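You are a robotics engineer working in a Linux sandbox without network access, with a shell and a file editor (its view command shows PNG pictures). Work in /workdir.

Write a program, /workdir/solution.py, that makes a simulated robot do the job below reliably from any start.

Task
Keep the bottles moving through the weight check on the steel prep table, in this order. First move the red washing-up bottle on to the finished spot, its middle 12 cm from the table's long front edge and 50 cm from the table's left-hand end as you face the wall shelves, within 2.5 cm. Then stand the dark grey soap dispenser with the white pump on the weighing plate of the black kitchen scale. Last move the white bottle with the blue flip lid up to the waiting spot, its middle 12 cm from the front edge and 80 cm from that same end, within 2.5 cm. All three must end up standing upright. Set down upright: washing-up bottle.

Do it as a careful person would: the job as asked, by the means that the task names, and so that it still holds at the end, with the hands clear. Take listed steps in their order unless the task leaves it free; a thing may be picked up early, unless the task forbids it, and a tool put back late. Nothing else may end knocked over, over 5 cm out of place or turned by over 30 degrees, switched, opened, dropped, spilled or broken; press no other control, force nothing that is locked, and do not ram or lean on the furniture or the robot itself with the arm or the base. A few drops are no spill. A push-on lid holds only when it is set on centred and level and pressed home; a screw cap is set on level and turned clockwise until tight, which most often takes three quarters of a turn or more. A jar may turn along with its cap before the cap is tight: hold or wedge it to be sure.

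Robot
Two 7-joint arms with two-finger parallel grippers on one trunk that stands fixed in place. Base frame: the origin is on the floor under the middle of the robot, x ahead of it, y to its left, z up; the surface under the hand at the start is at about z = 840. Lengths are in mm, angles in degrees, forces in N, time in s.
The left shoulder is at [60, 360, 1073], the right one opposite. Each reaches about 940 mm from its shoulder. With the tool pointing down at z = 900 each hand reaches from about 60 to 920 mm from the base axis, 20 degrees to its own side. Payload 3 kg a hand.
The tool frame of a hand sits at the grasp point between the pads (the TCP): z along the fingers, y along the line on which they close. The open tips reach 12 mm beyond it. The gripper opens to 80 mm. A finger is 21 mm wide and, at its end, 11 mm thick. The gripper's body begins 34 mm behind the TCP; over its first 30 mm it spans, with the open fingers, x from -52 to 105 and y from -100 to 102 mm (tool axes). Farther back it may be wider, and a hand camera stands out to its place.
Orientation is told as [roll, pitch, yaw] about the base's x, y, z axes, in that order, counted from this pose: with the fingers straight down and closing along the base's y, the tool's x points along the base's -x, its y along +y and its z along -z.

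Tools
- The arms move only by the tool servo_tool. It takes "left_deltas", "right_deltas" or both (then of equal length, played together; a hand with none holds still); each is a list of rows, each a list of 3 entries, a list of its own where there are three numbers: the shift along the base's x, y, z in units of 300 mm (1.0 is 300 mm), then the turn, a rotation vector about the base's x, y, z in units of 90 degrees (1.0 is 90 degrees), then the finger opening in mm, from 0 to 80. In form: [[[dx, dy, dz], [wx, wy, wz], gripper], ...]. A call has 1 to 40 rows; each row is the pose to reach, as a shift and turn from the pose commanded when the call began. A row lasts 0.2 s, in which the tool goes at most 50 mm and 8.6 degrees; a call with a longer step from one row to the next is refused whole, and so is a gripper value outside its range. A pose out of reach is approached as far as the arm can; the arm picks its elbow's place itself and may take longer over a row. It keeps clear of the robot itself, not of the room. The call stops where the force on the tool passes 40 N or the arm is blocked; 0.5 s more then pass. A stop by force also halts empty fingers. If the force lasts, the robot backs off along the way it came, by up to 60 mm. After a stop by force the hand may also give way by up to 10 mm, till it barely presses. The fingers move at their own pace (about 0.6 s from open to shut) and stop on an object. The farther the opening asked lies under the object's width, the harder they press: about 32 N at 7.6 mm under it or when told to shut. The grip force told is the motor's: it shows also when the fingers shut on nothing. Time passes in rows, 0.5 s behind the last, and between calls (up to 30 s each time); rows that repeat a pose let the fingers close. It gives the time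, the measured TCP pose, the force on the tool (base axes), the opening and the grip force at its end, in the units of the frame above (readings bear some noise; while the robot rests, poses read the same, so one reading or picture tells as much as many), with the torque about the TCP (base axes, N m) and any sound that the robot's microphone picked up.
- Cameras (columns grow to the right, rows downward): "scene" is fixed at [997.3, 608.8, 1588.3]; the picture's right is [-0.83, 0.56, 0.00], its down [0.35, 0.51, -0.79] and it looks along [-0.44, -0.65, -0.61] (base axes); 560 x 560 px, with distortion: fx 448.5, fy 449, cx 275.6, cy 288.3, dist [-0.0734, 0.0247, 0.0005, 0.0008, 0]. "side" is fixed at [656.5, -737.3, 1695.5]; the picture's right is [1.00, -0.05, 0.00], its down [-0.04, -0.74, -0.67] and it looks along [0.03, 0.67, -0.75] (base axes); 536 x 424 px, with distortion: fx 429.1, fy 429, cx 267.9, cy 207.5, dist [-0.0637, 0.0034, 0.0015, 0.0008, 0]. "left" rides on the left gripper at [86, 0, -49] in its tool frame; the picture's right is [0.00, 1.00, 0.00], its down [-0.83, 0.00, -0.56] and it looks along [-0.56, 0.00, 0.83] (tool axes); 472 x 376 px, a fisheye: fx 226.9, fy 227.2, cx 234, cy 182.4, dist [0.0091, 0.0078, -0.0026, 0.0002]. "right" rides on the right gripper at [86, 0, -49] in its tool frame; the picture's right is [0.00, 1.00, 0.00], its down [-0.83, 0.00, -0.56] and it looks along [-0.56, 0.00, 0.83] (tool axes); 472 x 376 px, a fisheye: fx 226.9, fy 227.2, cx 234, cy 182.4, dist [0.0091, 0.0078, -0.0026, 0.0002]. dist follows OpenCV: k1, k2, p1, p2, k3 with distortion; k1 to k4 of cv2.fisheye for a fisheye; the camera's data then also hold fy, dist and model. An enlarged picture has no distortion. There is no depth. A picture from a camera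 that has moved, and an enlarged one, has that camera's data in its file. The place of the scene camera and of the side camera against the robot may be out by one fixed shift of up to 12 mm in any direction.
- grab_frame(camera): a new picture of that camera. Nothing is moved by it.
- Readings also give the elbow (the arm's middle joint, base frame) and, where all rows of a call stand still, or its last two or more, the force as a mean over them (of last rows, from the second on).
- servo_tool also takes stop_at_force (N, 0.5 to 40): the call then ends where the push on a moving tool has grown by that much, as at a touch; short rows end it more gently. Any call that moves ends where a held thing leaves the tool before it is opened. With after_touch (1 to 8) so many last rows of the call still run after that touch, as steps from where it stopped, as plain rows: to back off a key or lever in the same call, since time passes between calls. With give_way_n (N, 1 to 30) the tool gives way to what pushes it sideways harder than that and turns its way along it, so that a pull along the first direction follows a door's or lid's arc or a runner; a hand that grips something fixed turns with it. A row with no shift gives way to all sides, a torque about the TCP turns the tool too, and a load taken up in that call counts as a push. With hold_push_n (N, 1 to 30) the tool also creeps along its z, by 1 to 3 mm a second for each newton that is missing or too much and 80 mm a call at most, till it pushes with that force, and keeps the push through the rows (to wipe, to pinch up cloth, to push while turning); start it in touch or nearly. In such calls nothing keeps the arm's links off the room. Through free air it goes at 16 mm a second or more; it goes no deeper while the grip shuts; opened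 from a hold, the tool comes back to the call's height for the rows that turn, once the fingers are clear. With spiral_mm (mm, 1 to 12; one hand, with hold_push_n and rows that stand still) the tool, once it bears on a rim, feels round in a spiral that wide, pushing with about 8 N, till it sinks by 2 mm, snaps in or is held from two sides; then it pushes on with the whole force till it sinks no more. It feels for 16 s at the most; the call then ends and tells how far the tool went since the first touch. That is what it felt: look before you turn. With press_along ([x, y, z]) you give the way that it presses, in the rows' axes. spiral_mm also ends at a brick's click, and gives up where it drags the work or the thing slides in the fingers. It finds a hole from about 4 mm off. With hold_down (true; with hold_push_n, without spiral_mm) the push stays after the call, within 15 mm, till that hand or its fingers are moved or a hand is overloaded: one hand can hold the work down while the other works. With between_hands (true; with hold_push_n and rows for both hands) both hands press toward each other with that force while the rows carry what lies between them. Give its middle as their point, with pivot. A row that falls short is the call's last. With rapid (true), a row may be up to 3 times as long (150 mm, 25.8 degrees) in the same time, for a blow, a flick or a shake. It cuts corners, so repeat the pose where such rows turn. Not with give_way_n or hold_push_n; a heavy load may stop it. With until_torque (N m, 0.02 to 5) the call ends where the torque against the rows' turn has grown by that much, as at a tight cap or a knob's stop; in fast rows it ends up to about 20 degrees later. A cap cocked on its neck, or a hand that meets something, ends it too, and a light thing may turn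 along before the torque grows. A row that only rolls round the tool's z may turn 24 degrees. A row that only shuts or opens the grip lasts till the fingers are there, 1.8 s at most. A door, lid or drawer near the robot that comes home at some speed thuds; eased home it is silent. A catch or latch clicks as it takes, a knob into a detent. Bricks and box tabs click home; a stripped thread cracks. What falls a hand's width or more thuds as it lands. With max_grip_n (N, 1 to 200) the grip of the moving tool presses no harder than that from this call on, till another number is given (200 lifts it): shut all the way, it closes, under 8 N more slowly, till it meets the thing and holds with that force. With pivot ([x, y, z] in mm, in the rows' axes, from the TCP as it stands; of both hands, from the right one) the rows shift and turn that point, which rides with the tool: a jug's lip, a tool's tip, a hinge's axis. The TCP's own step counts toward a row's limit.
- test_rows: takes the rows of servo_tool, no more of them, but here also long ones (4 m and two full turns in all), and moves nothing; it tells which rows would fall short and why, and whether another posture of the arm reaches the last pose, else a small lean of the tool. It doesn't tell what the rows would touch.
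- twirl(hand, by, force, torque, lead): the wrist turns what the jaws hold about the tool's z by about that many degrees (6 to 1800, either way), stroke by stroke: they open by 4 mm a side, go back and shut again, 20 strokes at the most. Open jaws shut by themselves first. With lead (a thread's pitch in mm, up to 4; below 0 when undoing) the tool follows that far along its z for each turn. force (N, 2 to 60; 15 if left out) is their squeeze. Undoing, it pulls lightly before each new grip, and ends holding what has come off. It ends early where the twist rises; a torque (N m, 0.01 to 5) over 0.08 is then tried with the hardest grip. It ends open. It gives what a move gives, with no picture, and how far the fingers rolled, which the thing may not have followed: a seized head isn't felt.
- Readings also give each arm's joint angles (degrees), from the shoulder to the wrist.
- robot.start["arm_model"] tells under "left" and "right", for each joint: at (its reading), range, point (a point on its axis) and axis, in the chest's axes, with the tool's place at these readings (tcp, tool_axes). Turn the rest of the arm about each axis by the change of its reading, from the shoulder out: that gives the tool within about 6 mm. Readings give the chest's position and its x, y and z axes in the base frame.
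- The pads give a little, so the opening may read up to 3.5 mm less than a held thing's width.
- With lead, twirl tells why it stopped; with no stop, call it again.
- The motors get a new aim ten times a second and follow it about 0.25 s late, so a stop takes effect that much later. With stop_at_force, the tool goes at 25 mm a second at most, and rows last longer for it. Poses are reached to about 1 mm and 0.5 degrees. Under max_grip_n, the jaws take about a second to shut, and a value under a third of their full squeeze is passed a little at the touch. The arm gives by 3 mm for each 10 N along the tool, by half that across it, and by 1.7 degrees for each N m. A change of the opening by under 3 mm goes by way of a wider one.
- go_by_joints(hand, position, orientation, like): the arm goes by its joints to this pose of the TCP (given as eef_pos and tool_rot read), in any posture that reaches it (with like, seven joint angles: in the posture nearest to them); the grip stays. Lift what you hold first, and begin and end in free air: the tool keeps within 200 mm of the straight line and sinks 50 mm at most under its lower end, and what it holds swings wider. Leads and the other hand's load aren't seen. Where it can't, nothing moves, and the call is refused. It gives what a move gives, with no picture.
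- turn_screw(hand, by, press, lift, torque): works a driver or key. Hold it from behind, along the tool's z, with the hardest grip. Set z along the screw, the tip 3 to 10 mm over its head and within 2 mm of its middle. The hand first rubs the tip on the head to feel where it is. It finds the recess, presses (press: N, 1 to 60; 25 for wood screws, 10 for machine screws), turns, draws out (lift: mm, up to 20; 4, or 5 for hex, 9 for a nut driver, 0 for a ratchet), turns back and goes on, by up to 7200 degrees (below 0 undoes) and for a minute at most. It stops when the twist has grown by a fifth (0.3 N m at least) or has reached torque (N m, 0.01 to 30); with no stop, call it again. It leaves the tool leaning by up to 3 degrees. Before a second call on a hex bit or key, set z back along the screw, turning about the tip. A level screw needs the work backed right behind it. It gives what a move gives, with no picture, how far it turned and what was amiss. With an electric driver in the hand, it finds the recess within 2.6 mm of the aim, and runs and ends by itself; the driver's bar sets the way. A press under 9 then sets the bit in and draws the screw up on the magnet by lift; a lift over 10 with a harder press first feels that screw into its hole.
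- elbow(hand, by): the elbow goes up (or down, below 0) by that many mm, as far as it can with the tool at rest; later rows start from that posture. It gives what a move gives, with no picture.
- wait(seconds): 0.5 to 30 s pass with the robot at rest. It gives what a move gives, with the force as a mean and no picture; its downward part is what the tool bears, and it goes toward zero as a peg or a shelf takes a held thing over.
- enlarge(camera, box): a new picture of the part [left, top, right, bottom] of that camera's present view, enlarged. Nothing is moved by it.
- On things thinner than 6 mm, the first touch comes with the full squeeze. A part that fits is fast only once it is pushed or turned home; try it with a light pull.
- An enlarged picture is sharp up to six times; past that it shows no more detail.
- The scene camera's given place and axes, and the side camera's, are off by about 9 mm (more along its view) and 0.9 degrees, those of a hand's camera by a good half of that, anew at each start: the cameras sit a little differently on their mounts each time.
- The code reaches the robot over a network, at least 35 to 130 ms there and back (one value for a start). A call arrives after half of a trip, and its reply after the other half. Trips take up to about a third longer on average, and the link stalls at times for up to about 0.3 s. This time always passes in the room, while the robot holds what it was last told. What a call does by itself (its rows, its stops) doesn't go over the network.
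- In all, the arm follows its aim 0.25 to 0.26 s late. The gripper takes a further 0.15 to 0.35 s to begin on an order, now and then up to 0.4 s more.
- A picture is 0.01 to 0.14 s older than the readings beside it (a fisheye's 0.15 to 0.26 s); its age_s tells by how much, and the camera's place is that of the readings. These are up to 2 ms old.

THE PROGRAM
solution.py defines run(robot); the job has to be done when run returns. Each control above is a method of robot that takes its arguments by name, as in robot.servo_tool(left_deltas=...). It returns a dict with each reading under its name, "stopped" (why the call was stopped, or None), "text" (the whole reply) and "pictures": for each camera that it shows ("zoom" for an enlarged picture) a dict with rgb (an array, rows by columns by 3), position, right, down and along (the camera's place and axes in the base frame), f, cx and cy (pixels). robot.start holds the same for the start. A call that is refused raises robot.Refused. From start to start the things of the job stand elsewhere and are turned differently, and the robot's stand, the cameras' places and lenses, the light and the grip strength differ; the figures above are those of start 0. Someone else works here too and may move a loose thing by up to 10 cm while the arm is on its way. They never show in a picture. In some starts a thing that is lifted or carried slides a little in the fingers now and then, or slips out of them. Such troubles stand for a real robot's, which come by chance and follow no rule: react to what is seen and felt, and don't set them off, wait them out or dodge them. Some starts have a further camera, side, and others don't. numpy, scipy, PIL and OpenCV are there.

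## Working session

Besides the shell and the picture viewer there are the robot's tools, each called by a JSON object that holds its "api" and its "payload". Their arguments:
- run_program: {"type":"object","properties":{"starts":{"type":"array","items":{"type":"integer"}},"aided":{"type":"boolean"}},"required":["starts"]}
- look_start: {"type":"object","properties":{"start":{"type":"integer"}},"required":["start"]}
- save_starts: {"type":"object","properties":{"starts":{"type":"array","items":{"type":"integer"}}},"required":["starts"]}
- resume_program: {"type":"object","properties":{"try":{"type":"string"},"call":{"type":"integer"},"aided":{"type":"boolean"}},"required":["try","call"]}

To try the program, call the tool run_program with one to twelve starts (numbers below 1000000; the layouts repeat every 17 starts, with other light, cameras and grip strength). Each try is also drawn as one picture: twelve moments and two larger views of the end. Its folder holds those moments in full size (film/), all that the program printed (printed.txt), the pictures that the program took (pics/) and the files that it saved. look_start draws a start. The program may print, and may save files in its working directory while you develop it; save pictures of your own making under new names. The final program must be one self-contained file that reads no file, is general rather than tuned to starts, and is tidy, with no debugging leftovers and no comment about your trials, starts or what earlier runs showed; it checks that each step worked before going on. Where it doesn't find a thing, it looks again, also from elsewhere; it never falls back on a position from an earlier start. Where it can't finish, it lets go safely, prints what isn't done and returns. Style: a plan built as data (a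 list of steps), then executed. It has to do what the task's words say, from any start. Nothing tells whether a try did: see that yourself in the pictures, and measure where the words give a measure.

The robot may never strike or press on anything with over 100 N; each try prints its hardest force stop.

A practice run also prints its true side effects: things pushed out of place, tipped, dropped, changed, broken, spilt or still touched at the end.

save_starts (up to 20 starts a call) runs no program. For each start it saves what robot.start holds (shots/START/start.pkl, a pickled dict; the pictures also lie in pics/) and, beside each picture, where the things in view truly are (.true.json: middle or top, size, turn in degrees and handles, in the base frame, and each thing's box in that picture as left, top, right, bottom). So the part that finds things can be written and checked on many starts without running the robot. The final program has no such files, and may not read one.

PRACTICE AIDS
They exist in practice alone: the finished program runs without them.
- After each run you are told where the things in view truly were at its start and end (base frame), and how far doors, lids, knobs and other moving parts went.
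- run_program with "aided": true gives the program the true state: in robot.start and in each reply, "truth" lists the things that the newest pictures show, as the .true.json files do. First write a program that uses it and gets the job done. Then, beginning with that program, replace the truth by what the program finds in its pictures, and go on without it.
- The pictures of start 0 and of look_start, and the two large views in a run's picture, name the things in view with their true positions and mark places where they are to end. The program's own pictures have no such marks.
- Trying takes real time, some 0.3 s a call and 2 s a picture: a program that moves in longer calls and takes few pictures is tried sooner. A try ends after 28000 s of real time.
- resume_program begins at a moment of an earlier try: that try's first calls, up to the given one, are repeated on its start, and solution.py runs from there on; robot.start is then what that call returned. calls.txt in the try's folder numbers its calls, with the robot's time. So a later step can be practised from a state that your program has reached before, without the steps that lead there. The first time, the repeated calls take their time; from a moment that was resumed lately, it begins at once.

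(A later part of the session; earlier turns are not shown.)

```bash
cd /workdir; cat src/10_head.py src/30_arm.py src/40_plan.py
```

```text
"""Moves three bottles through the weight check on the steel prep table.

The hand cameras find the table, the scale and the bottles by fitting shape
models. A bottle is gripped by its cap or collar and carried slowly, just
above the surface, on a planned route, while its weight is watched. Lengths
are in mm, angles in degrees, forces in N; places are in the base frame.
"""
from dataclasses import dataclass, replace
from functools import cached_property, partial
from operator import itemgetter

import cv2
import numpy as np
from scipy import ndimage, sparse
from scipy.sparse.csgraph import dijkstra
from scipy.spatial.transform import Rotation

HANDS = ("left", "right")
SIDE = {"left": 1.0, "right": -1.0}
UP = np.array([0.0, 0.0, 1.0])

TABLE_Z = 840.0
FRONT_STRIP = 270.0      # depth of the working strip; equipment stands behind it
SCALE_HALF = (110.0, 85.0)
SCALE_HEIGHT = 18.0
PLATE_MIDDLE = (18.0, 0.0)      # in the scale's frame, x away from its display
TARE_BUTTON = (-86.0, -55.0)
NOZZLE_TURN = -118.0     # the pump's nozzle against the dispenser's long axis


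class Trouble(Exception):
    """A step cannot be finished."""


def wrap(angle, period=360.0):
    return (angle + period / 2) % period - period / 2


def turn2(angle):
    c, s = np.cos(np.radians(angle)), np.sin(np.radians(angle))
    return np.array([[c, -s], [s, c]])


def unit(v):
    return v / np.maximum(np.linalg.norm(v, axis=-1, keepdims=True), 1e-9)


@dataclass(frozen=True, eq=False)
class Place:
    """Where a thing stands: the middle of its foot and its turn."""
    x: float
    y: float
    yaw: float = 0.0
    z: float = TABLE_Z

    @property
    def xy(self):
        return np.array([self.x, self.y])

    def to_base(self, local):
        return self.xy + np.asarray(local) @ turn2(self.yaw).T

    def to_local(self, xy):
        return (np.asarray(xy) - self.xy) @ turn2(self.yaw)

    def outside(self, xy, half, rounding=0.0):
        """Signed distance from a rounded rectangle that lies at this place."""
        q = np.abs(self.to_local(xy)) - half + rounding
        return (np.linalg.norm(np.maximum(q, 0), axis=-1)
                + np.minimum(q.max(axis=-1), 0) - rounding)


@dataclass(frozen=True, eq=False)
class Bottle:
    name: str
    half: tuple          # half length and half thickness of the body
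    rounding: float
    height: float
    top_radius: float
    grip_height: float
    grip_width: tuple    # finger openings that mean a good hold
    weight: float
    spheres: tuple       # (height, radius) of balls that enclose it

    @property
    def radius(self):
        return np.hypot(*(np.array(self.half) - self.rounding)) + self.rounding


RED = Bottle("red washing-up bottle", (39, 25), 25, 225, 10, 200, (26, 34), 5.2,
             ((35, 42), (80, 42), (125, 42), (168, 30), (206, 21)))
SOAP = Bottle("soap dispenser", (43.5, 28), 18, 174.5, 13.5, 145, (23, 31), 4.2,
              ((45, 55), (95, 55), (142, 46)))
WHITE = Bottle("white bottle", (40, 23), 18, 215, 19.5, 196, (36, 46), 6.7,
               ((35, 46), (80, 46), (125, 46), (165, 34), (194, 29)))
BOTTLES = (RED, WHITE, SOAP)
SCALE = "kitchen scale"
TABLE = "prep table"     # its place: the front left corner, x towards the wall


# ---------------------------------------------------------------- the arms
# A hand's pose is (x, y, z, azimuth, tilt): the fingers lean from straight
# down by the tilt towards the azimuth, and close along a level line.

PALM = 34.0              # from the grasp point back to the gripper's body
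APPROACH = 70.0          # length of the straight way in and out of a grasp
CARRY_HEIGHT = 10.0
OPEN = 80.0
TOUCH = 2.5              # a change of force that means a touch or a slip
LEAST_LOAD = 2.0


def tool_axes(azimuth, tilt):
    """The tool's x, y and z axes as the columns of a matrix."""
    a, t = np.broadcast_arrays(np.radians(azimuth), np.radians(tilt))
    z = np.stack([np.sin(t) * np.cos(a), np.sin(t) * np.sin(a), -np.cos(t)], -1)
    y = np.stack([-np.sin(a), np.cos(a), 0 * a], -1)
    return np.stack([np.cross(y, z), y, z], -1)


def backed_off(pose):
    out = np.array(pose, float)
    out[..., :3] -= APPROACH * tool_axes(out[..., 3], out[..., 4])[..., 2]
    return out


def raised(pose):
    """The pose lifted until the fingers and the camera pass over every bottle."""
    out = np.array(pose, float)
    lowest = TABLE_Z + RED.height + 45 + 60 * np.abs(np.sin(np.radians(out[..., 4])))
    out[..., 2] = np.maximum(out[..., 2], lowest)
    return out


def grasp_height(bottle, tilt):
    """Height of the grasp above the foot that keeps the palm off the top."""
    t = np.radians(tilt)
    depth = (PALM - 4 - bottle.top_radius * np.sin(t)) / np.cos(t)
    return max(bottle.grip_height, bottle.height - depth)


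def in_steps(poses, shift, turn, split=3):
    """The poses after the first, with others between them to keep steps short."""
    out = []
    for a, b in zip(poses, poses[1:]):
        lengths, angles = np.split(b - a, [split])
        n = max(np.linalg.norm(lengths) / shift, np.linalg.norm(angles) / turn, 1)
        out.extend(np.linspace(a, b, int(np.ceil(n)) + 1)[1:])
    return out


class Arm:
    """One arm, with its last readings and the pose it was last told to take."""

    def __init__(self, robot, hand):
        self.robot, self.hand = robot, hand
        self.reply = robot.start
        self.opening = OPEN
        self.aim = self.pose()
        self.mount_error = np.zeros(3)      # of its camera, along the camera's axes

    def read(self, name):
        return np.array(self.reply[f"{self.hand}_{name}"], float)

    def axes(self):
        turn = Rotation.from_euler("xyz", self.read("tool_rot"), degrees=True)
        return turn.as_matrix() @ tool_axes(0, 0)

    def pose(self):
        axes = self.axes()
        azimuth = np.degrees(np.arctan2(-axes[0, 1], axes[1, 1]))
        tilt = np.degrees(np.arctan2(-axes[2, 0], -axes[2, 2]))
        return np.array([*self.read("eef_pos"), azimuth, tilt])

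    def load(self):
        return -self.read("force")[2]

    def rows(self, poses, start_axes):
        rows = []
        for p in poses:
            turn = Rotation.from_matrix(tool_axes(*p[3:]) @ start_axes.T)
            rows.append([((p[:3] - self.aim[:3]) / 300).tolist(),
                         (turn.as_rotvec(degrees=True) / 90).tolist(), self.opening])
        return {f"{self.hand}_deltas": rows}

    def move(self, *poses, shift=40, turn=7, settle=0, feel=None):
        """Goes through the poses; says whether it got to the last one.

        With feel, it stops where the force on the tool changes by that much.
        """
        steps = in_steps([self.aim, *poses], shift, turn)
        steps += steps[-1:] * settle
        while steps:
            turned = np.array([np.abs(p[3:] - self.aim[3:]).sum() for p in steps[:40]])
            count = int(np.argmax(turned > 150)) or len(turned)
            part, steps = steps[:count], steps[count:]
            options = {"stop_at_force": feel} if feel else {}
            self.reply = self.robot.servo_tool(
                **self.rows(part, tool_axes(*self.aim[3:])), **options)
            miss = self.pose() - part[-1]
            short = np.linalg.norm(miss[:3]) > 6 or np.abs(miss[3:]).max() > 3
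            if self.reply["stopped"] or short:
                self.aim = self.pose()
                return False
            self.aim = part[-1] + 0.4 * miss
        return True

    def set_fingers(self, opening):
        self.opening = opening
        self.move(self.aim, settle=2)
        return float(self.read("width"))

    def rest(self, seconds=0.6):
        self.reply = self.robot.wait(seconds=seconds)

    def look(self):
        self.rest(0.5)
        picture = self.robot.grab_frame(camera=self.hand)["pictures"][self.hand]
        return View(picture, self.read("eef_pos"), self.axes(), self.mount_error)

    def set_down(self, depth):
        """Lowers a hanging load till it touches; says whether it did."""
        self.rest()
        if self.load() < LEAST_LOAD:
            return False
        return not self.move(self.aim - [0, 0, depth, 0, 0], shift=3, feel=TOUCH)

    def travel(self, pose):
        """Goes to a pose by way of the free air above the bottles."""
        pose = np.array(pose, float)
        return self.move(raised(self.aim), raised(pose), pose)


# ---------------------------------------------------------------- routes

UPPER_ARM, FOREARM = 326.6, 392.8
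WRIST_BACK, WRIST_ASIDE = 207.0, 88.0
HAND_BOXES = np.array([      # lower and upper corners in the tool frame
    [[-12, -54, -34], [12, 54, 12]],        # open fingers
    [[-32, -104, -126], [32, 104, -34]],    # gripper body
    [[-54, -24, -95], [-30, 24, -34]],      # box on its far side
    [[30, -30, -95], [118, 30, -30]],       # camera
    [[-92, -35, -165], [0, 35, -115]],      # knob on the flange
    [[-50, -50, -290], [50, 50, -100]],     # last two joints
], float)
CELL, TURN_STEP = 15.0, 15.0
TURN_COST = 1.2              # costs are in mm of free travel
REGRASP_COST = 500.0
TIGHT_COST = 2000.0          # a leg that costs more passes close to other things
ELBOW_ROOM = 135.0           # a bottle nearer than this to another is hard to take
SPOT_SLACK = 17.0
PLATE_SLACK = 28.0           # how far from the plate's middle the dispenser may go


def segment_distance(point, a, b):
    along = np.clip(((point - a) * (b - a)).sum(-1) / ((b - a) ** 2).sum(-1), 0, 1)
    return np.linalg.norm(a + along[:, None] * (b - a) - point, axis=-1)


def arm_clearance(hand, poses, others):
    """Gap between the arm and the bottles at each pose; -inf where out of reach."""
    shoulder = np.array([60.0, 360.0 * SIDE[hand], 1073.0])
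    axes = tool_axes(poses[:, 3], poses[:, 4])
    along = axes[..., 2]
    flange = poses[:, :3] - WRIST_BACK * along
    outward = unit((flange - shoulder) * [1, 1, 0])
    aside = unit(outward - (outward * along).sum(-1, keepdims=True) * along)
    wrist = flange - WRIST_ASIDE * aside
    span = np.linalg.norm(wrist - shoulder, axis=-1)
    azimuth, tilt = poses[:, 3], poses[:, 4]
    twist = SIDE[hand] * (azimuth - np.degrees(np.arctan2(outward[:, 1], outward[:, 0])))
    ok = ((span < 710) & (span > 280 + 2.5 * tilt) & (np.abs(azimuth) < 166)
          & (twist < 105 - 1.2 * tilt) & (twist > -165 + 2.6 * tilt))

    axes, along, aside, wrist = axes[ok], along[ok], aside[ok], wrist[ok]
    span = span[ok, None]
    line = (wrist - shoulder) / span
    reach = (UPPER_ARM ** 2 - FOREARM ** 2 + span ** 2) / (2 * span)
    bend = np.sqrt(UPPER_ARM ** 2 - reach ** 2)
    elbow = shoulder + reach * line + 0.7 * bend * unit(UP - line[:, 2:] * line)
    inward = SIDE[hand] * np.cross(along, aside)
    inner, outer = wrist + 90 * inward, wrist - 25 * inward
    gap = np.full(len(wrist), 200.0)
    for bottle, place in others.items():
        for height, radius in bottle.spheres:
            centre = np.array([place.x, place.y, place.z + height])
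            local = np.einsum("nij,ni->nj", axes, centre - poses[ok, :3])[:, None]
            excess = np.maximum(np.maximum(HAND_BOXES[:, 0] - local, local - HAND_BOXES[:, 1]), 0)
            nearest = np.minimum.reduce([
                np.linalg.norm(excess, axis=-1).min(axis=1),
                segment_distance(centre, inner, outer) - 55,
                segment_distance(centre, wrist, elbow) - 60,
                segment_distance(centre, inner, elbow) - 50])
            gap = np.minimum(gap, nearest - radius)
    out = np.full(len(poses), -np.inf)
    out[ok] = gap
    return out


def crowding(gap, comfortable):
    return (np.maximum(comfortable - gap, 0) / 10) ** 2


class Carry:
    """The cost of carrying one bottle with one hand at one tilt.

    A state is (x, y, azimuth): the bottle's place and the hand's turn.
    """

    def __init__(self, world, bottle, hand, tilt):
        self.world, self.bottle, self.hand, self.tilt = world, bottle, hand, tilt
        self.start = world[bottle]
        self.others = {b: world[b] for b in BOTTLES if b is not bottle}
        self.least_gap = min(8.0, self.load_gap(self.start.xy[None])[0] - 2)

    def scale_gap(self, xy):
        return self.world[SCALE].outside(xy, SCALE_HALF, 15)

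    def surface(self, xy):
        """Height of what lies under the bottle or is about to."""
        near = self.scale_gap(xy) < self.bottle.radius + 12
        return TABLE_Z + SCALE_HEIGHT * (near & (self.bottle is SOAP))

    def poses(self, states, surface):
        states = np.atleast_2d(states)
        z = np.broadcast_to(surface + grasp_height(self.bottle, self.tilt), len(states))
        return np.column_stack([states[:, :2], z, states[:, 2], np.full(len(states), self.tilt)])

    def load_gap(self, xy):
        gaps = [p.outside(xy, b.half, b.rounding) for b, p in self.others.items()]
        if self.bottle is not SOAP:
            gaps.append(self.scale_gap(xy))
        return np.min(gaps, axis=0) - self.bottle.radius

    def ground_cost(self, xy):
        """Keeps the bottle off its neighbours, the edge and the equipment."""
        gap = self.load_gap(xy)
        depth = self.world[TABLE].to_local(xy)[:, 0]
        behind = crowding(FRONT_STRIP - self.bottle.radius - depth, 10) * 2
        if self.bottle is SOAP:
            scale = self.world[SCALE]
            in_line = np.abs(scale.to_local(xy)[:, 1]) < SCALE_HALF[1] - self.bottle.radius
            behind = np.where(in_line & (self.scale_gap(xy) < 80), 0, behind)
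            button = np.linalg.norm(xy - scale.to_base(TARE_BUTTON), axis=-1)
            behind = behind + crowding(button - self.bottle.radius, 25)
        cost = crowding(gap, 35) + crowding(depth, 70) + behind
        return np.where((gap < self.least_gap) | (depth < 0) | (behind > 80), np.inf, cost)

    def cost(self, states):
        """Cost of a mm of travel at each state."""
        cost = 1 + self.ground_cost(states[:, :2])
        free = np.isfinite(cost)
        poses = self.poses(states[free], self.surface(states[free, :2]) + CARRY_HEIGHT)
        gap = arm_clearance(self.hand, poses, self.others)
        cost[free] += np.where(gap < 8, np.inf, crowding(gap, 30))
        return cost

    def access_cost(self, states, surface):
        """Cost of bringing the open hand in or out at each state."""
        grasp = self.poses(states, surface)
        hover = backed_off(grasp)
        way = [grasp, (grasp + hover) / 2, hover, (hover + raised(hover)) / 2, raised(hover)]
        gap = np.min([arm_clearance(self.hand, p, self.others) for p in way], axis=0)
        return np.where(gap < 10, np.inf, 30 * crowding(gap, 30) + 0.1 * np.abs(grasp[:, 3]))

    def grip_cost(self, azimuths):
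        """Keeps the fingers off the pump's nozzle and the flip lid's tab."""
        if self.bottle is SOAP:
            off = wrap(azimuths - self.start.yaw - NOZZLE_TURN, 360 if self.tilt else 180)
            return np.where(np.abs(off) > (46 if self.tilt else 16), np.inf, np.abs(off))
        if self.bottle is WHITE:
            return np.where(np.abs(wrap(azimuths - self.start.yaw, 180)) < 44, 150.0, 0.0)
        return np.zeros(len(azimuths))

    def way_cost(self, a, b):
        length = np.linalg.norm((b - a) * [1, 1, TURN_COST])
        return length * self.cost(np.linspace(a, b, int(length / 4) + 2)).mean()

    def straightened(self, path):
        costs = np.cumsum([0] + [self.way_cost(a, b) for a, b in zip(path, path[1:])])
        out, i = [path[0]], 0
        while i < len(path) - 1:
            i = next((j for j in range(len(path) - 1, i + 1, -1)
                      if self.way_cost(path[i], path[j]) <= 1.03 * (costs[j] - costs[i])), i + 1)
            out.append(path[i])
        return np.array(out)


@dataclass
class Leg:
    """One pick, carry and set-down."""
    cost: float
    carry: Carry
    path: np.ndarray
    surface: float           # height of what the bottle is set down on

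    def ending_near(self, target):
        """The leg, carried on towards a target for as long as there is room and reach."""
        states = np.linspace(self.path[-1], [*target, self.path[-1, 2]], 12)
        costs = self.carry.cost(states) + self.carry.access_cost(states, self.surface) / 30
        last = np.cumprod(costs < costs[0] + 6).sum() - 1
        return replace(self, path=np.vstack([self.path, states[last]]))


class Search:
    """Cheapest routes for a carry, on a grid of states round the bottle's place."""

    def __init__(self, carry, towards):
        self.carry = carry
        start = carry.start
        low = np.minimum(start.xy, towards) - 200
        high = np.maximum(start.xy, towards) + 200
        self.origin = ((start.xy - low) // CELL).astype(int)
        ticks = [start.xy[i] + CELL * np.arange(-self.origin[i], (high[i] - start.xy[i]) / CELL)
                 for i in (0, 1)]
        phase = wrap(start.yaw + NOZZLE_TURN * (carry.bottle is SOAP), TURN_STEP)
        self.azimuths = phase + np.arange(-180, 180, TURN_STEP)
        self.states = np.stack(np.meshgrid(*ticks, self.azimuths, indexing="ij"), -1)
        self.shape = self.states.shape[:3]
        self.costs = carry.cost(self.states.reshape(-1, 3))
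        index = np.arange(self.costs.size).reshape(self.shape)
        links = []
        for step in ((1, 0, 0), (0, 1, 0), (1, 1, 0), (1, -1, 0), (0, 0, 1)):
            a = index[tuple(slice(max(-s, 0), n - max(s, 0)) for s, n in zip(step, self.shape))]
            b = index[tuple(slice(max(s, 0), n - max(-s, 0)) for s, n in zip(step, self.shape))]
            length = np.linalg.norm(np.multiply(step, [CELL, CELL, TURN_STEP * TURN_COST]))
            weight = length * (self.costs[a] + self.costs[b]) / 2
            links.append(np.stack([a, b, weight])[:, np.isfinite(weight)])
        self.links = np.hstack(links)

    def with_access(self, costs, surface):
        """Adds the cost of the hand's way in or out to a grid of costs."""
        costs = np.where(np.isfinite(self.costs.reshape(self.shape)), costs, np.inf)
        open_ = np.isfinite(costs)
        costs[open_] += self.carry.access_cost(self.states[open_], surface)
        return costs

    def cost_to(self, end_costs):
        """For each state, the cost of going on to an end, and the next state."""
        n = self.costs.size
        ends = np.flatnonzero(np.isfinite(end_costs))
        a, b, weight = np.hstack([self.links, [np.full(len(ends), n), ends,
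                                               end_costs.ravel()[ends] + 1e5]])
        graph = sparse.csr_matrix((weight, (a.astype(int), b.astype(int))), (n + 1, n + 1))
        total, following = dijkstra(graph, directed=False, indices=n, return_predecessors=True)
        return total[:n].reshape(self.shape) - 1e5, following

    def best_leg(self, end_costs, surface, allowed=True):
        total, following = self.cost_to(self.with_access(end_costs, surface))
        first = (total[tuple(self.origin)] + self.carry.grip_cost(self.azimuths)
                 + self.carry.access_cost(self.states[tuple(self.origin)], self.carry.start.z))
        first = np.where(allowed, first, np.inf)
        if not np.isfinite(first.min()):
            return None
        node, nodes = np.ravel_multi_index((*self.origin, first.argmin()), self.shape), []
        while node < self.costs.size:
            nodes.append(node)
            node = following[node]
        return Leg(first.min(), self.carry, self.states.reshape(-1, 3)[nodes], surface)


def leg_to_spot(world, bottle, spot):
    """The cheapest leg that ends with the bottle on a spot of the table."""
    for tilt in (0, 20, 35):
        legs = []
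        for hand in HANDS:
            search = Search(Carry(world, bottle, hand, tilt), spot)
            off = np.linalg.norm(search.states[..., :2] - spot, axis=-1)
            legs.append(search.best_leg(np.where(off < 0.75 * CELL, off, np.inf), TABLE_Z))
        leg = min(filter(None, legs), key=lambda leg: leg.cost, default=None)
        if leg:
            return leg.ending_near(spot)
    return None


def leg_to_scale(world):
    """The dispenser's next leg: on to the plate, or first to a better stand.

    Only a leaning hand reaches the plate, and it must come from behind the
    nozzle; where it can't, an upright hand first turns and shifts the dispenser.
    """
    plate = world[SCALE].to_base(PLATE_MIDDLE)
    top = TABLE_Z + SCALE_HEIGHT
    legs, onward = [], np.inf
    for hand in HANDS:
        for tilt, awkwardness in ((30, 0), (42, 0), (50, 70)):
            search = Search(Carry(world, SOAP, hand, tilt), plate)
            off = np.linalg.norm(search.states[..., :2] - plate, axis=-1)
            ends = np.where(off < PLATE_SLACK, 12 * off + awkwardness, np.inf)
            leg = search.best_leg(ends, top)
            legs.append(leg and leg.ending_near(plate))
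            total, _ = search.cost_to(search.with_access(ends, top))
            on_table = search.carry.scale_gap(search.states[..., :2]) > SOAP.radius + 25
            cramped = 30 * (search.costs.reshape(search.shape) - 1)
            total = np.where(on_table, total + cramped, np.inf)
            onward = np.minimum(onward, search.with_access(total, TABLE_Z))
    direct = min(filter(None, legs), key=lambda leg: leg.cost, default=None)
    if direct and direct.cost < onward.min() + REGRASP_COST:
        return direct
    for hand in HANDS:
        search = Search(Carry(world, SOAP, hand, 0), plate)
        for off in (-15, 0, 15, 165, 180, 195):
            ends = np.roll(onward, -round(off / TURN_STEP), axis=2) + REGRASP_COST
            nozzle = search.azimuths + off - world[SOAP].yaw - NOZZLE_TURN
            legs.append(search.best_leg(ends, TABLE_Z, np.abs(wrap(nozzle)) < 1))
    return min(filter(None, legs), key=lambda leg: leg.cost, default=None)


@dataclass(frozen=True)
class Step:
    """Stand a bottle on a spot (from the front edge, from the left end), or on the scale."""
    bottle: Bottle
    goal: str
    spot: tuple = None

    def target(self, world):
        if self.spot is None:
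            return world[SCALE].to_base(PLATE_MIDDLE)
        return world[TABLE].to_base((self.spot[0], -self.spot[1]))

    def miss(self, world):
        return np.linalg.norm(world[self.bottle].xy - self.target(world))

    @property
    def slack(self):
        """The greatest miss at which the step counts as done."""
        return PLATE_SLACK + 14 if self.spot is None else SPOT_SLACK

    def leg(self, world):
        if self.spot is None:
            return leg_to_scale(world)
        return leg_to_spot(world, self.bottle, self.target(world))


def parking_spots(world, step, waiting):
    """Free spots for a waiting step's bottle, away from both steps' targets, handiest first."""
    carry = Carry(world, waiting.bottle, HANDS[0], 0)
    spots = np.array([world[TABLE].to_base((110, -along)) for along in range(250, 1450, 110)])
    start, first, own = (np.linalg.norm(spots - xy, axis=-1)
                         for xy in (carry.start.xy, step.target(world), waiting.target(world)))
    free = (carry.load_gap(spots) > 50) & (np.minimum(first, own) > ELBOW_ROOM)
    return spots[free][np.argsort((start + own / 2)[free])[:7]]


def next_leg(world, step, later):
    """The step's next leg, or one that first moves a later step's bottle out of its way."""
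    leg, target = step.leg(world), step.target(world)
    hemmed_in = [s for s in later
                 if step.spot and np.linalg.norm(world[s.bottle].xy - target) < ELBOW_ROOM]
    cost = leg.cost if leg and not hemmed_in else np.inf
    if cost < TIGHT_COST:
        return leg
    way = world[step.bottle].xy[None], target[None]
    nearest_first = sorted(later, key=lambda s: segment_distance(world[s.bottle].xy, *way))
    for waiting in hemmed_in or nearest_first:
        for spot in parking_spots(world, step, waiting):
            onward = step.leg({**world, waiting.bottle: Place(*spot, world[waiting.bottle].yaw)})
            if onward and onward.cost < TIGHT_COST:
                aside = leg_to_spot(world, waiting.bottle, spot)
                if aside and aside.cost + onward.cost < cost:
                    return aside
    return leg
```

```bash
cd /workdir; cat src/45_hold.py src/50_job.py; cat dev/probe3.py; cat dev/tail.py; cat dev/build.sh
```

```text
# ---------------------------------------------------------------- holding

class Hold:
    """A bottle between the fingers, from the pick to the release."""

    def __init__(self, arm, leg, start):
        self.arm, self.leg, self.start = arm, leg, start
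        self.bottle, self.route = leg.carry.bottle, leg.carry
        self.first_azimuth = arm.aim[3]
        self.surface = start.z       # what the bottle is kept above
        self.sag = 0.0               # how far it has slid down in the fingers

    def pose(self, state, clearance=CARRY_HEIGHT):
        return self.route.poses(state, self.surface + self.sag + clearance)[0]

    def state(self):
        return self.arm.aim[[0, 1, 3]]

    def hangs(self):
        self.arm.rest()
        return self.arm.load() > 0.65 * self.bottle.weight

    def pick_up(self):
        least, most = self.bottle.grip_width
        if not least < self.arm.set_fingers(0.0) < most:
            return False
        self.arm.move(self.pose(self.state()), shift=5)
        return self.hangs()

    def carry(self):
        """Follows the leg's route till the bottle slips or touches; says whether it got through."""
        path = self.route.straightened([self.state(), *self.leg.path[1:]])
        states = in_steps(path, 8, 4, split=2)
        for _ in range(8):
            if not states:
                break
            surfaces = self.route.surface(np.array(states)[:, :2])
            if surfaces[0] > self.surface and not self.step_up(surfaces[0]):
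                break
            count = int(np.argmax(surfaces > self.surface)) or len(states)
            if self.arm.move(*map(self.pose, states[:count]), shift=10, feel=TOUCH):
                states = states[count:]
            elif self.over_edge() and self.lift_again():
                gone = np.linalg.norm(np.array(states) - self.state(), axis=1).argmin()
                states = states[gone + 1:]
            else:
                break
        return not states

    def step_up(self, surface):
        """Feels how low the bottle hangs, then raises it over the scale's edge."""
        if self.route.scale_gap(self.arm.aim[:2]) > self.bottle.radius:
            if not self.arm.set_down(CARRY_HEIGHT + 5):
                return False
            self.sag = max(self.arm.aim[2] - self.pose(self.state(), 0)[2], 0)
            if self.sag > 5:
                return False
        self.surface = surface
        self.arm.move(self.pose(self.state()), shift=10)
        return self.hangs()

    def over_edge(self):
        """Whether the bottle has neither the table nor the plate under its whole foot."""
        xy, scale = self.arm.aim[:2], self.route.world[SCALE]
        return (self.route.scale_gap(xy) < self.bottle.radius
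                and np.abs(scale.to_local(xy) - PLATE_MIDDLE).max() > 40)

    def lift_again(self):
        for _ in range(3):
            if self.arm.read("width") < 4:
                return False
            self.sag += 8
            self.arm.move(self.pose(self.state()), shift=4)
            if self.hangs():
                return True
        return False

    def put_down(self):
        """Lets the bottle stand where it is; gives the place that it should now have."""
        self.arm.set_down(self.arm.aim[2] - self.route.poses(self.state(), TABLE_Z)[0, 2] + 5)
        self.arm.set_fingers(OPEN)
        x, y, azimuth = self.state()
        on_scale = self.route.scale_gap(np.array([x, y])) < 0
        return Place(x, y, self.start.yaw + azimuth - self.first_azimuth,
                     TABLE_Z + SCALE_HEIGHT * on_scale)


# ---------------------------------------------------------------- the job

PLAN = [
    Step(RED, "the finished spot", spot=(120, 500)),
    Step(SOAP, "the scale's weighing plate"),
    Step(WHITE, "the waiting spot", spot=(120, 800)),
]
VIEWPOINTS = [       # each further round looks from elsewhere
    {"left": [(640, 600, 1230, 0, -20), (620, 230, 1280, 0, -10)],
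     "right": [(680, -100, 1280, 0, 0), (620, -430, 1280, 0, -10)]},
    {"left": [(680, 80, 1230, 0, -20), (700, 470, 1250, 0, -10)],
     "right": [(720, -260, 1200, 0, 0), (640, -580, 1230, 0, -20)]},
]
PARKED = {"left": (480, 600, 1260, 0, 0), "right": (480, -600, 1260, 0, 0)}
REPLAN_SHIFT = 14.0      # things that have moved further call for a new route
MAX_LEGS = 20            # for one step


class Job:
    def __init__(self, robot):
        self.arms = {hand: Arm(robot, hand) for hand in HANDS}
        self.world = {}
        self.wary = True         # off for one leg after a survey has shown an alarm to be false

    def survey(self):
        """Looks over the whole table, from more places till everything is found."""
        views = {hand: [] for hand in HANDS}
        for viewpoints in VIEWPOINTS:
            for hand, arm in self.arms.items():
                self.clear_way_for(hand)
                for pose in viewpoints[hand]:
                    arm.travel(pose)
                    views[hand].append(arm.look())
            if not self.world and min(map(calibrate, views.values())) < SURE_FIT:
                missing = [PADS]
                continue
            found = find_all(views["left"] + views["right"], self.world)
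            self.world.update(found)
            missing = [thing for thing in (TABLE, SCALE, *BOTTLES) if thing not in found]
            if not missing:
                return
        raise Trouble("not found: " + ", ".join(getattr(t, "name", t) for t in missing))

    def clear_way_for(self, hand):
        for other, arm in self.arms.items():
            if other != hand and np.linalg.norm(arm.aim - PARKED[other]) > 10:
                arm.travel(PARKED[other])

    def glance(self, arm, bottle):
        """Updates the bottle's place from a hand's camera; gives how far it has moved.

        That is infinite if it is gone, or if another thing has left its place.
        """
        view, last = arm.look(), self.world[bottle]
        place = follow(bottle, view, self.world)
        if place is None:
            return np.inf
        self.world[bottle] = place
        others = [thing for thing in (SCALE, *BOTTLES) if thing is not bottle]
        if self.wary and any(has_left(thing, view, self.world) for thing in others):
            return np.inf
        return max(np.linalg.norm(place.xy - last.xy),
                   bottle.radius * np.radians(abs(wrap(place.yaw - last.yaw))))

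    def carry_out(self, step, later):
        for _ in range(MAX_LEGS):
            if step.miss(self.world) < step.slack - 9:
                return
            leg = next_leg(self.world, step, later)
            if leg is None:
                self.survey()
                leg = next_leg(self.world, step, later)
            if leg is None:
                raise Trouble(f"no safe way to move the {step.bottle.name}")
            as_expected, before = self.perform(leg), dict(self.world)
            if not as_expected:
                self.survey()
            shifts = [np.linalg.norm(self.world[t].xy - place.xy) for t, place in before.items()]
            self.wary = as_expected or max(shifts) > REPLAN_SHIFT
        raise Trouble(f"the {step.bottle.name} did not get to its place")

    def perform(self, leg):
        """Does a leg as far as it goes well, and ends with the hand open and raised.

        Says whether it still knows where everything stands.
        """
        arm, bottle = self.arms[leg.carry.hand], leg.carry.bottle
        self.clear_way_for(arm.hand)
        moved, blocked = self.reach_for(arm, leg), False
        if moved < REPLAN_SHIFT:
            hold = Hold(arm, leg, self.world[bottle])
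            blocked = hold.pick_up() and not hold.carry() and hold.hangs()
            self.world[bottle] = hold.put_down()
            arm.move(backed_off(arm.aim), shift=20)
            moved = self.glance(arm, bottle)
        arm.move(raised(arm.aim), shift=30)
        return np.isfinite(moved) and not blocked

    def reach_for(self, arm, leg):
        """Brings the open hand round the bottle's top; gives how far that has moved meanwhile."""
        bottle = leg.carry.bottle

        def grasp():
            place = self.world[bottle]
            return leg.carry.poses([*place.xy, leg.path[0, 2]], place.z)[0]

        arrived = arm.travel(raised(backed_off(grasp())))
        moved = self.glance(arm, bottle) if arrived else np.inf
        if moved < REPLAN_SHIFT and arm.aim[2] > backed_off(grasp())[2] + 20:
            arrived = arm.move(backed_off(grasp()), shift=20, feel=2 * TOUCH)
            moved = self.glance(arm, bottle) if arrived else np.inf
        if moved < REPLAN_SHIFT:
            arrived = arm.move(backed_off(grasp()), grasp(), shift=15, feel=2 * TOUCH)
            if not arrived or self.wary and not between_fingers(bottle, arm.look(), self.world):
                arm.move(backed_off(arm.aim), shift=20)
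                return np.inf
        return moved

    def withdraw(self):
        """Sets down whatever is held and takes both hands away."""
        for hand, arm in self.arms.items():
            if arm.opening < OPEN:
                arm.set_down(SCALE_HEIGHT + 2 * CARRY_HEIGHT)
                arm.set_fingers(OPEN)
                arm.move(backed_off(arm.aim), shift=20)
            arm.travel(PARKED[hand])


def run(robot):
    job, todo, done = Job(robot), list(PLAN), set()
    try:
        job.survey()
        for _ in range(2 * len(PLAN)):
            job.carry_out(todo[0], todo[1:])
            done.add(todo[0])
            job.survey()
            todo = [s for s in PLAN if s not in done or s.miss(job.world) > s.slack]
            if not todo:
                break
    except (Trouble, robot.Refused) as trouble:
        print("Stopped:", trouble)
    try:
        job.withdraw()
    except robot.Refused as refusal:
        print("The hands could not be taken away:", refusal)
    for step in PLAN:
        if step in todo:
            print(f"Not done: the {step.bottle.name} is not on {step.goal}.")
        else:
            print(f"Done: the {step.bottle.name} stands on {step.goal}, "
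                  f"{step.miss(job.world):.0f} mm from its middle.")

LEGS=__LEGS__
def J(arm): return np.round(arm.read('joint angles')).astype(int).tolist()
def reset(robot,arm):
    r=robot.go_by_joints(hand='right',position=[620,-430,1280],orientation=[0,10,0],like=[0,0,0,100,0,80,0])
    arm.reply=r; arm.aim=arm.pose(); return r
def run(robot):
    arm=Arm(robot,'right'); print(J(arm))
    r=reset(robot,arm); print(r['stopped'],r['t'],arm.aim.round(),J(arm))
    out=open('log.txt','w')
    for hand,tilt,path in LEGS:
        P=[np.array([x,y,985.,a,tilt]) for x,y,a in path]; rec=[]
        def go(*p,**k):
            ok=arm.move(*p,**k); rec.append((ok,J(arm))); return ok
        ok=arm.travel(raised(backed_off(P[0]))); rec.append((ok,J(arm)))
        go(backed_off(P[0]),P[0],shift=5)
        S=in_steps([p+[0,0,20,0,0] for p in P],5,2.5)
        for k in range(0,len(S),16): 
            if not go(*S[k:k+16],shift=10): break
        go(backed_off(arm.aim),raised(backed_off(arm.aim)),shift=25)
        ok=arm.travel((620,-430,1280,0,-10)); rec.append((ok,J(arm)))
        print(tilt,path[0],path[-1],' '.join('%s%d/%d'%('' if o else '!',j[4],j[5]) for o,j in rec),file=out,flush=True)
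        print('#',rec,file=out,flush=True)
        if not ok or abs(J(arm)[4])>60: reset(robot,arm)

# ======== development logging
import json, time as _time
NAMES={'washing-up liquid':RED,'grey soap dispenser':SOAP,'cream cleaner':WHITE}
def LOG(*a): print(*a,file=open('log.txt','a'))
class Spy:
    def __init__(s,r):
        s.r=r; s.start=r.start; s.Refused=r.Refused; s.T={}; s.n=0; s.shots=[]; s.last=r.start; s.tr(r.start)
    def tr(s,o):
        for t in o.get('truth',[]):
            old=s.T.get(t['name']); s.T[t['name']]=t
            if old and t['name'] not in ('tomato','lemon'):
                a=np.array(old.get('centre',old.get('top'))); b=np.array(t.get('centre',t.get('top')))
                if t['name'] in ('soap pump','cream cleaner flip lid','kitchen scale tare button'):
                    if abs(old['now']-t['now'])>0.3: LOG('      PART',t['name'],old['now'],t['now'])
                elif np.linalg.norm(a-b)>1.5 or abs(old.get('tilt',0)-t.get('tilt',0))>1: LOG('      MOVED',t['name'],a,'->',b,'yaw',old.get('yaw'),t.get('yaw'),'tilt',t.get('tilt'))
    def __getattr__(s,name):
        def f(**k):
            o=getattr(s.r,name)(**k); s.n+=1
            if 'left_eef_pos' in o: s.last=o
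            if name=='servo_tool':
                h='left' if 'left_deltas' in k else 'right'
                LOG(s.n,h,len(k[h+'_deltas']),'feel' if 'stop_at_force' in k else '','t',o['t'],o[h+'_eef_pos'],o[h+'_tool_rot'],'F',o[h+'_force'],'T',o[h+'_torque'],'w',o[h+'_width'],o[h+'_grip_force'],o['stopped'] or '', 'SOUND' if 'sound' in o else '',o.get('sound',''))
            elif name=='wait': LOG(s.n,'wait',o['left_force'],o['right_force'],o['left_width'],o['right_width'])
            else: LOG(s.n,name,k)
            s.tr(o)
            if name=='grab_frame':
                h=k['camera']; p=o['pictures'][h]
                cv2.imwrite('v%03d.png'%s.n,np.ascontiguousarray(p['rgb'][:,:,::-1]))
                import sys; fr=sys._getframe(); st=[]
                while fr: st.append(fr.f_code.co_name); fr=fr.f_back
                d={a:(np.array(b).tolist()) for a,b in p.items() if a!='rgb'}
                d.update(hand=h,tcp=s.last[h+'_eef_pos'],rot=s.last[h+'_tool_rot'],width=s.last[h+'_width'],truth=dict(s.T),stack=st[1:5],t=s.last['t'],other=s.last[('left' if h=='right' else 'right')+'_eef_pos'])
                json.dump(d,open('v%03d.json'%s.n,'w'))
            return o
        return f
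_next_leg=next_leg
def next_leg(world,step,later):
    t=_time.time(); l=_next_leg(world,step,later)
    LOG('WORLD',{getattr(k,'name',k)[:5]:(round(v.x),round(v.y),round(v.yaw),round(v.z)) for k,v in world.items()})
    LOG('LEG',None if l is None else (l.carry.bottle.name[:5],l.carry.hand,l.carry.tilt,round(l.cost),np.round(l.carry.straightened(l.path)).astype(int).tolist()),'%.1fs'%(_time.time()-t))
    return l
def _wrap(name):
    g=globals()[name]
    def f(thing,v,world):
        t=_time.time(); r=g(thing,v,world); n=getattr(thing,'name',thing)[:5]
        if name=='has_left' or name=='between_fingers':
            p=world[thing]; ft=Fit(thing,[v],world,p)
            if r==(name=='has_left'): LOG('SEE ALARM',name,n,ft.compare((*p.xy,p.yaw),FINE).round(),round(ft.share((*p.xy,p.yaw),COARSE),2))
            elif name=='between_fingers': LOG('see',name,n,round(ft.share((*p.xy,p.yaw),COARSE),2))
        else:
            p=world.get(thing); mv=np.linalg.norm(r.xy-p.xy) if r and p else 0
            q=Fit(thing,v if name=='find' else [v],world,r).share((*r.xy,r.yaw)) if r else 0
            LOG('SEE' if r is None or mv>12 else 'see',name,n,r and (round(r.x),round(r.y),round(r.yaw),round(r.z)),'moved %.0f q %.2f %.0fs'%(mv,q,_time.time()-t))
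        return r
    globals()[name]=f
for _n in ('find','follow','has_left','between_fingers'): _wrap(_n)
_ft=find_table
def find_table(v):
    r=_ft(v); LOG('see table',r); return r
_run=run
def run(robot):
    t=_time.time(); spy=Spy(robot)
    try: _run(spy)
    finally:
        L=open('log.txt').read(); print('calls',spy.n,'legs',L.count('LEG'),'t',spy.last['t'],'real %.0f'%(_time.time()-t))
_cal=calibrate
def calibrate(v):
    r=_cal(v); LOG('see cal',v[0].mount_error.round(1),round(float(r),2)); return r
#!/bin/bash
# build.sh stub|dev|final
cd /workdir
case $1 in
stub) cat src/10_head.py dev/stub_eyes.py src/30_arm.py src/40_plan.py src/45_hold.py src/50_job.py dev/tail.py > solution.py;;
dev) cat src/[0-9]*.py dev/tail.py > solution.py;;
inject) cat src/[0-9]*.py dev/tail.py dev/inject.py > solution.py;;
final) cat src/[0-9]*.py > solution.py;;
esac
python3 -m py_compile solution.py && wc -l solution.py
```

```bash
cd /workdir; grep -A1 -n '^50\|^42 \[6[12]\|^42 \[72\|^42 \[718' runs/027_start80/log.txt | cut -c1-520 | head -40; cat runs/027_start80/printed.txt | head
```

```text
1:50 [716, -113, 10] [958, -142, 10] -44/9 -104/8 -80/8 -66/14 -53/24 -51/26 -49/30 -13/109
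2-# [(True, [5, -1, 13, 124, -44, 9, 49]), (True, [4, 24, 13, 108, -104, 8, 104]), (True, [1, 34, 15, 96, -80, 8, 75]), (True, [-3, 47, 22, 78, -66, 14, 54]), (True, [-2, 66, 31, 49, -53, 24, 30]), (True, [0, 70, 32, 41, -51, 26, 25]), (True, [-10, 46, 37, 65, -49, 30, 29]), (True, [-47, 17, 52, 70, -13, 109, 1])]
3:50 [752, -67, 4] [955, -140, 4] -66/27 -99/29 -93/26 -84/28 -74/33 -70/39 -25/111
4-# [(True, [-26, 14, 54, 110, -66, 27, 70]), (True, [-13, 37, 41, 100, -99, 29, 93]), (True, [-16, 42, 41, 91, -93, 26, 80]), (True, [-13, 55, 42, 72, -84, 28, 62]), (True, [-4, 72, 45, 41, -74, 33, 40]), (True, [-15, 50, 51, 63, -70, 39, 43]), (True, [-62, 27, 78, 70, -25, 111, 9])]
5:50 [731, -206, -17] [957, -191, -17] -61/31 -60/4 -43/11 -14/16 12/29 12/34 12/109
6-# [(True, [-103, 2, 121, 120, -61, 31, 80]), (True, [-120, -30, 127, 116, -60, 4, 96]), (True, [-136, -35, 144, 100, -43, 11, 77]), (True, [-140, -50, 144, 79, -14, 16, 54]), (True, [-149, -70, 138, 46, 12, 29, 37]), (True, [-136, -51, 131, 64, 12, 34, 32]), (True, [-144, -17, 125, 70, 12, 109, -16])]
7:50 [748, -68, 17] [959, -143, 17] -6/6 0/-11 !-27/-10 -8/5 12/108
8-# [(True, [-117, -8, 139, 118, -6, 6, 14]), (True, [-143, -32, 165, 111, 0, -11, 10]), (False, [-149, -30, 165, 109, -27, -10, 33]), (True, [-139, -8, 159, 118, -8, 5, 12]), (True, [-141, -17, 122, 72, 12, 108, -16])]
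9:50 [764, -292, 12] [955, -190, 12] 34/6 109/16 96/13 86/18 79/26 76/29 69/36 27/112
10-# [(True, [-110, 0, 118, 125, 34, 6, -36]), (True, [-130, -33, 136, 108, 109, 16, -93]), (True, [-125, -38, 135, 101, 96, 13, -72]), (True, [-130, -51, 133, 85, 86, 18, -56]), (True, [-140, -66, 129, 60, 79, 26, -39]), (True, [-145, -72, 128, 50, 76, 29, -32]), (True, [-133, -52, 121, 69, 69, 36, -34]), (True, [-131, -30, 98, 70, 27, 112, -26])]
11:42 [613, -150, 58] [913, -135, 43] 68/56 57/14 38/14 25/16 18/20 14/32 14/41 -2/108
12-# [(True, [-49, -25, 54, 130, 68, 56, -88]), (True, [-44, 15, 66, 133, 57, 14, -93]), (True, [-27, 22, 49, 120, 38, 14, -73]), (True, [-12, 31, 34, 104, 25, 16, -58]), (True, [-2, 42, 23, 84, 18, 20, -47]), (True, [2, 56, 19, 59, 14, 32, -44]), (True, [-3, 39, 20, 67, 14, 41, -42]), (True, [-8, 12, 2, 71, -2, 108, -6])]
13:42 [626, -132, -6] [911, -132, -6] -32/26 -83/24 -77/27 -75/32 -72/37 -68/41 -60/49 -18/110
14-# [(True, [-8, -15, 32, 134, -32, 26, 57]), (True, [-17, 12, 38, 127, -83, 24, 98]), (True, [-15, 22, 37, 113, -77, 27, 86]), (True, [-13, 35, 36, 97, -75, 32, 77]), (True, [-9, 49, 37, 75, -72, 37, 65]), (True, [-4, 59, 37, 58, -68, 41, 55]), (True, [-9, 43, 43, 68, -60, 49, 51]), (True, [-56, 21, 65, 70, -18, 110, 4])]
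15:42 [718, -291, -28] [913, -141, -28] 15/28 19/8 20/17 20/25 22/33 23/44 23/46 20/56 14/109
16-# [(True, [-77, -34, 82, 123, 15, 28, 31]), (True, [-109, -38, 116, 123, 19, 8, 32]), (True, [-99, -43, 111, 118, 20, 17, 39]), (True, [-104, -50, 115, 104, 20, 25, 43]), (True, [-117, -58, 120, 84, 22, 33, 44]), (True, [-135, -68, 124, 54, 23, 44, 45]), (True, [-138, -71, 124, 48, 23, 46, 46]), (True, [-130, -58, 120, 52, 20, 56, 43]), (True, [-139, -19, 118, 70, 14, 109, -17])]
17:42 [718, -255, -14] [913, -135, -14] -46/28 -46/4 -40/12 -18/16 2/24 16/32 15/42 11/109
18-# [(True, [-122, 5, 134, 123, -46, 28, 60]), (True, [-136, -22, 140, 122, -46, 4, 70]), (True, [-129, -22, 141, 117, -40, 12, 70]), (True, [-131, -34, 144, 101, -18, 16, 55]), (True, [-135, -49, 143, 80, 2, 24, 39]), (True, [-141, -61, 140, 59, 16, 32, 32]), (True, [-131, -47, 132, 66, 15, 42, 29]), (True, [-145, -17, 126, 70, 11, 109, -15])]
19:42 [722, -386, -21] [917, -146, -21] -46/26 -40/-1 -36/6 -36/12 -30/19 -15/25 6/33 11/38 11/47 11/108
20-# [(True, [-135, 7, 135, 125, -46, 26, 56]), (True, [-145, -22, 138, 124, -40, -1, 61]), (True, [-130, -21, 131, 123, -36, 6, 64]), (True, [-123, -23, 132, 119, -36, 12, 71]), (True, [-126, -29, 139, 109, -30, 19, 69]), (True, [-131, -40, 144, 90, -15, 25, 59]), (True, [-137, -56, 140, 67, 6, 33, 44]), (True, [-142, -64, 138, 54, 11, 38, 41]), (True, [-133, -50, 131, 60, 11, 47, 38]), (True, [-144, -17, 126, 71, 11, 108, -15])]
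--
23:42 [624, -118, 53] [909, -133, 53] 72/53 92/39 90/49 91/55 91/60 91/63 86/73 37/117
24-# [(True, [-54, -28, 62, 128, 72, 53, -82]), (True, [-91, -26, 110, 126, 92, 39, -100]), (True, [-105, -36, 114, 112, 90, 49, -94]), (True, [-119, -46, 120, 94, 91, 55, -88]), (True, [-134, -58, 123, 72, 91, 60, -80]), (True, [-146, -69, 124, 49, 91, 63, -71]), (True, [-144, -56, 117, 53, 86, 73, -68]), (True, [-131, -40, 86, 68, 37, 117, -31])]
--
35:42 [718, -28, 44] [913, -133, 44] 102/75 116/64 114/70 115/70 115/69 115/67 109/79 58/129
36-# [(True, [-87, -67, 77, 107, 102, 75, -65]), (True, [-92, -75, 94, 104, 116, 64, -70]), (True, [-96, -72, 92, 108, 114, 70, -76]), (True, [-111, -75, 94, 91, 115, 70, -73]), (True, [-128, -79, 96, 67, 115, 69, -67]), (True, [-137, -81, 97, 54, 115, 67, -62]), (True, [-133, -70, 89, 61, 109, 79, -61]), (True, [-137, -58, 67, 66, 58, 129, -41])]
--
41:42 [628, -132, -9] [913, -147, -9] 77/61 93/42 90/43 88/45 84/46 81/48 77/58 44/120
42-# [(True, [-66, -83, 69, 128, 77, 61, -9]), (True, [-73, -81, 92, 126, 93, 42, -14]), (True, [-86, -80, 92, 112, 90, 43, -12]), (True, [-100, -82, 93, 95, 88, 45, -8]), (True, [-116, -84, 94, 74, 84, 46, -2]), (True, [-129, -85, 93, 57, 81, 48, 4]), (True, [-120, -75, 86, 66, 77, 58, 1]), (True, [-132, -46, 80, 68, 44, 120, -35])]
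--
59:42 [722, -169, -23] [919, -144, -23] 74/63 80/42 73/46 69/49 66/53 63/63 38/118
60-# [(True, [-86, -84, 72, 110, 74, 63, 6]), (True, [-90, -82, 94, 110, 80, 42, 5]), (True, [-102, -82, 93, 91, 73, 46, 14]), (True, [-118, -84, 93, 68, 69, 49, 22]), (True, [-134, -86, 93, 46, 66, 53, 29]), (True, [-126, -75, 86, 52, 63, 63, 25]), (True, [-131, -41, 85, 68, 38, 118, -32])]
--
65:42 [722, -113, 45] [917, -142, 45] 104/84 119/74 118/73 118/71 118/69 112/81 63/132
66-# [(True, [-93, -68, 74, 112, 104, 84, -74]), (True, [-96, -77, 90, 111, 119, 74, -79]), (True, [-110, -78, 92, 93, 118, 73, -74]), (True, [-127, -81, 93, 69, 118, 71, -67]), (True, [-139, -83, 93, 52, 118, 69, -62]), (True, [-135, -72, 86, 60, 112, 81, -61]), (True, [-139, -61, 63, 66, 63, 132, -43])]
[6, 32, 15, 64, 161, -33, -166]
None 273.3 [ 620. -430. 1280.   -0.  -10.] [-1, 11, -6, 71, 0, 107, -8]
```

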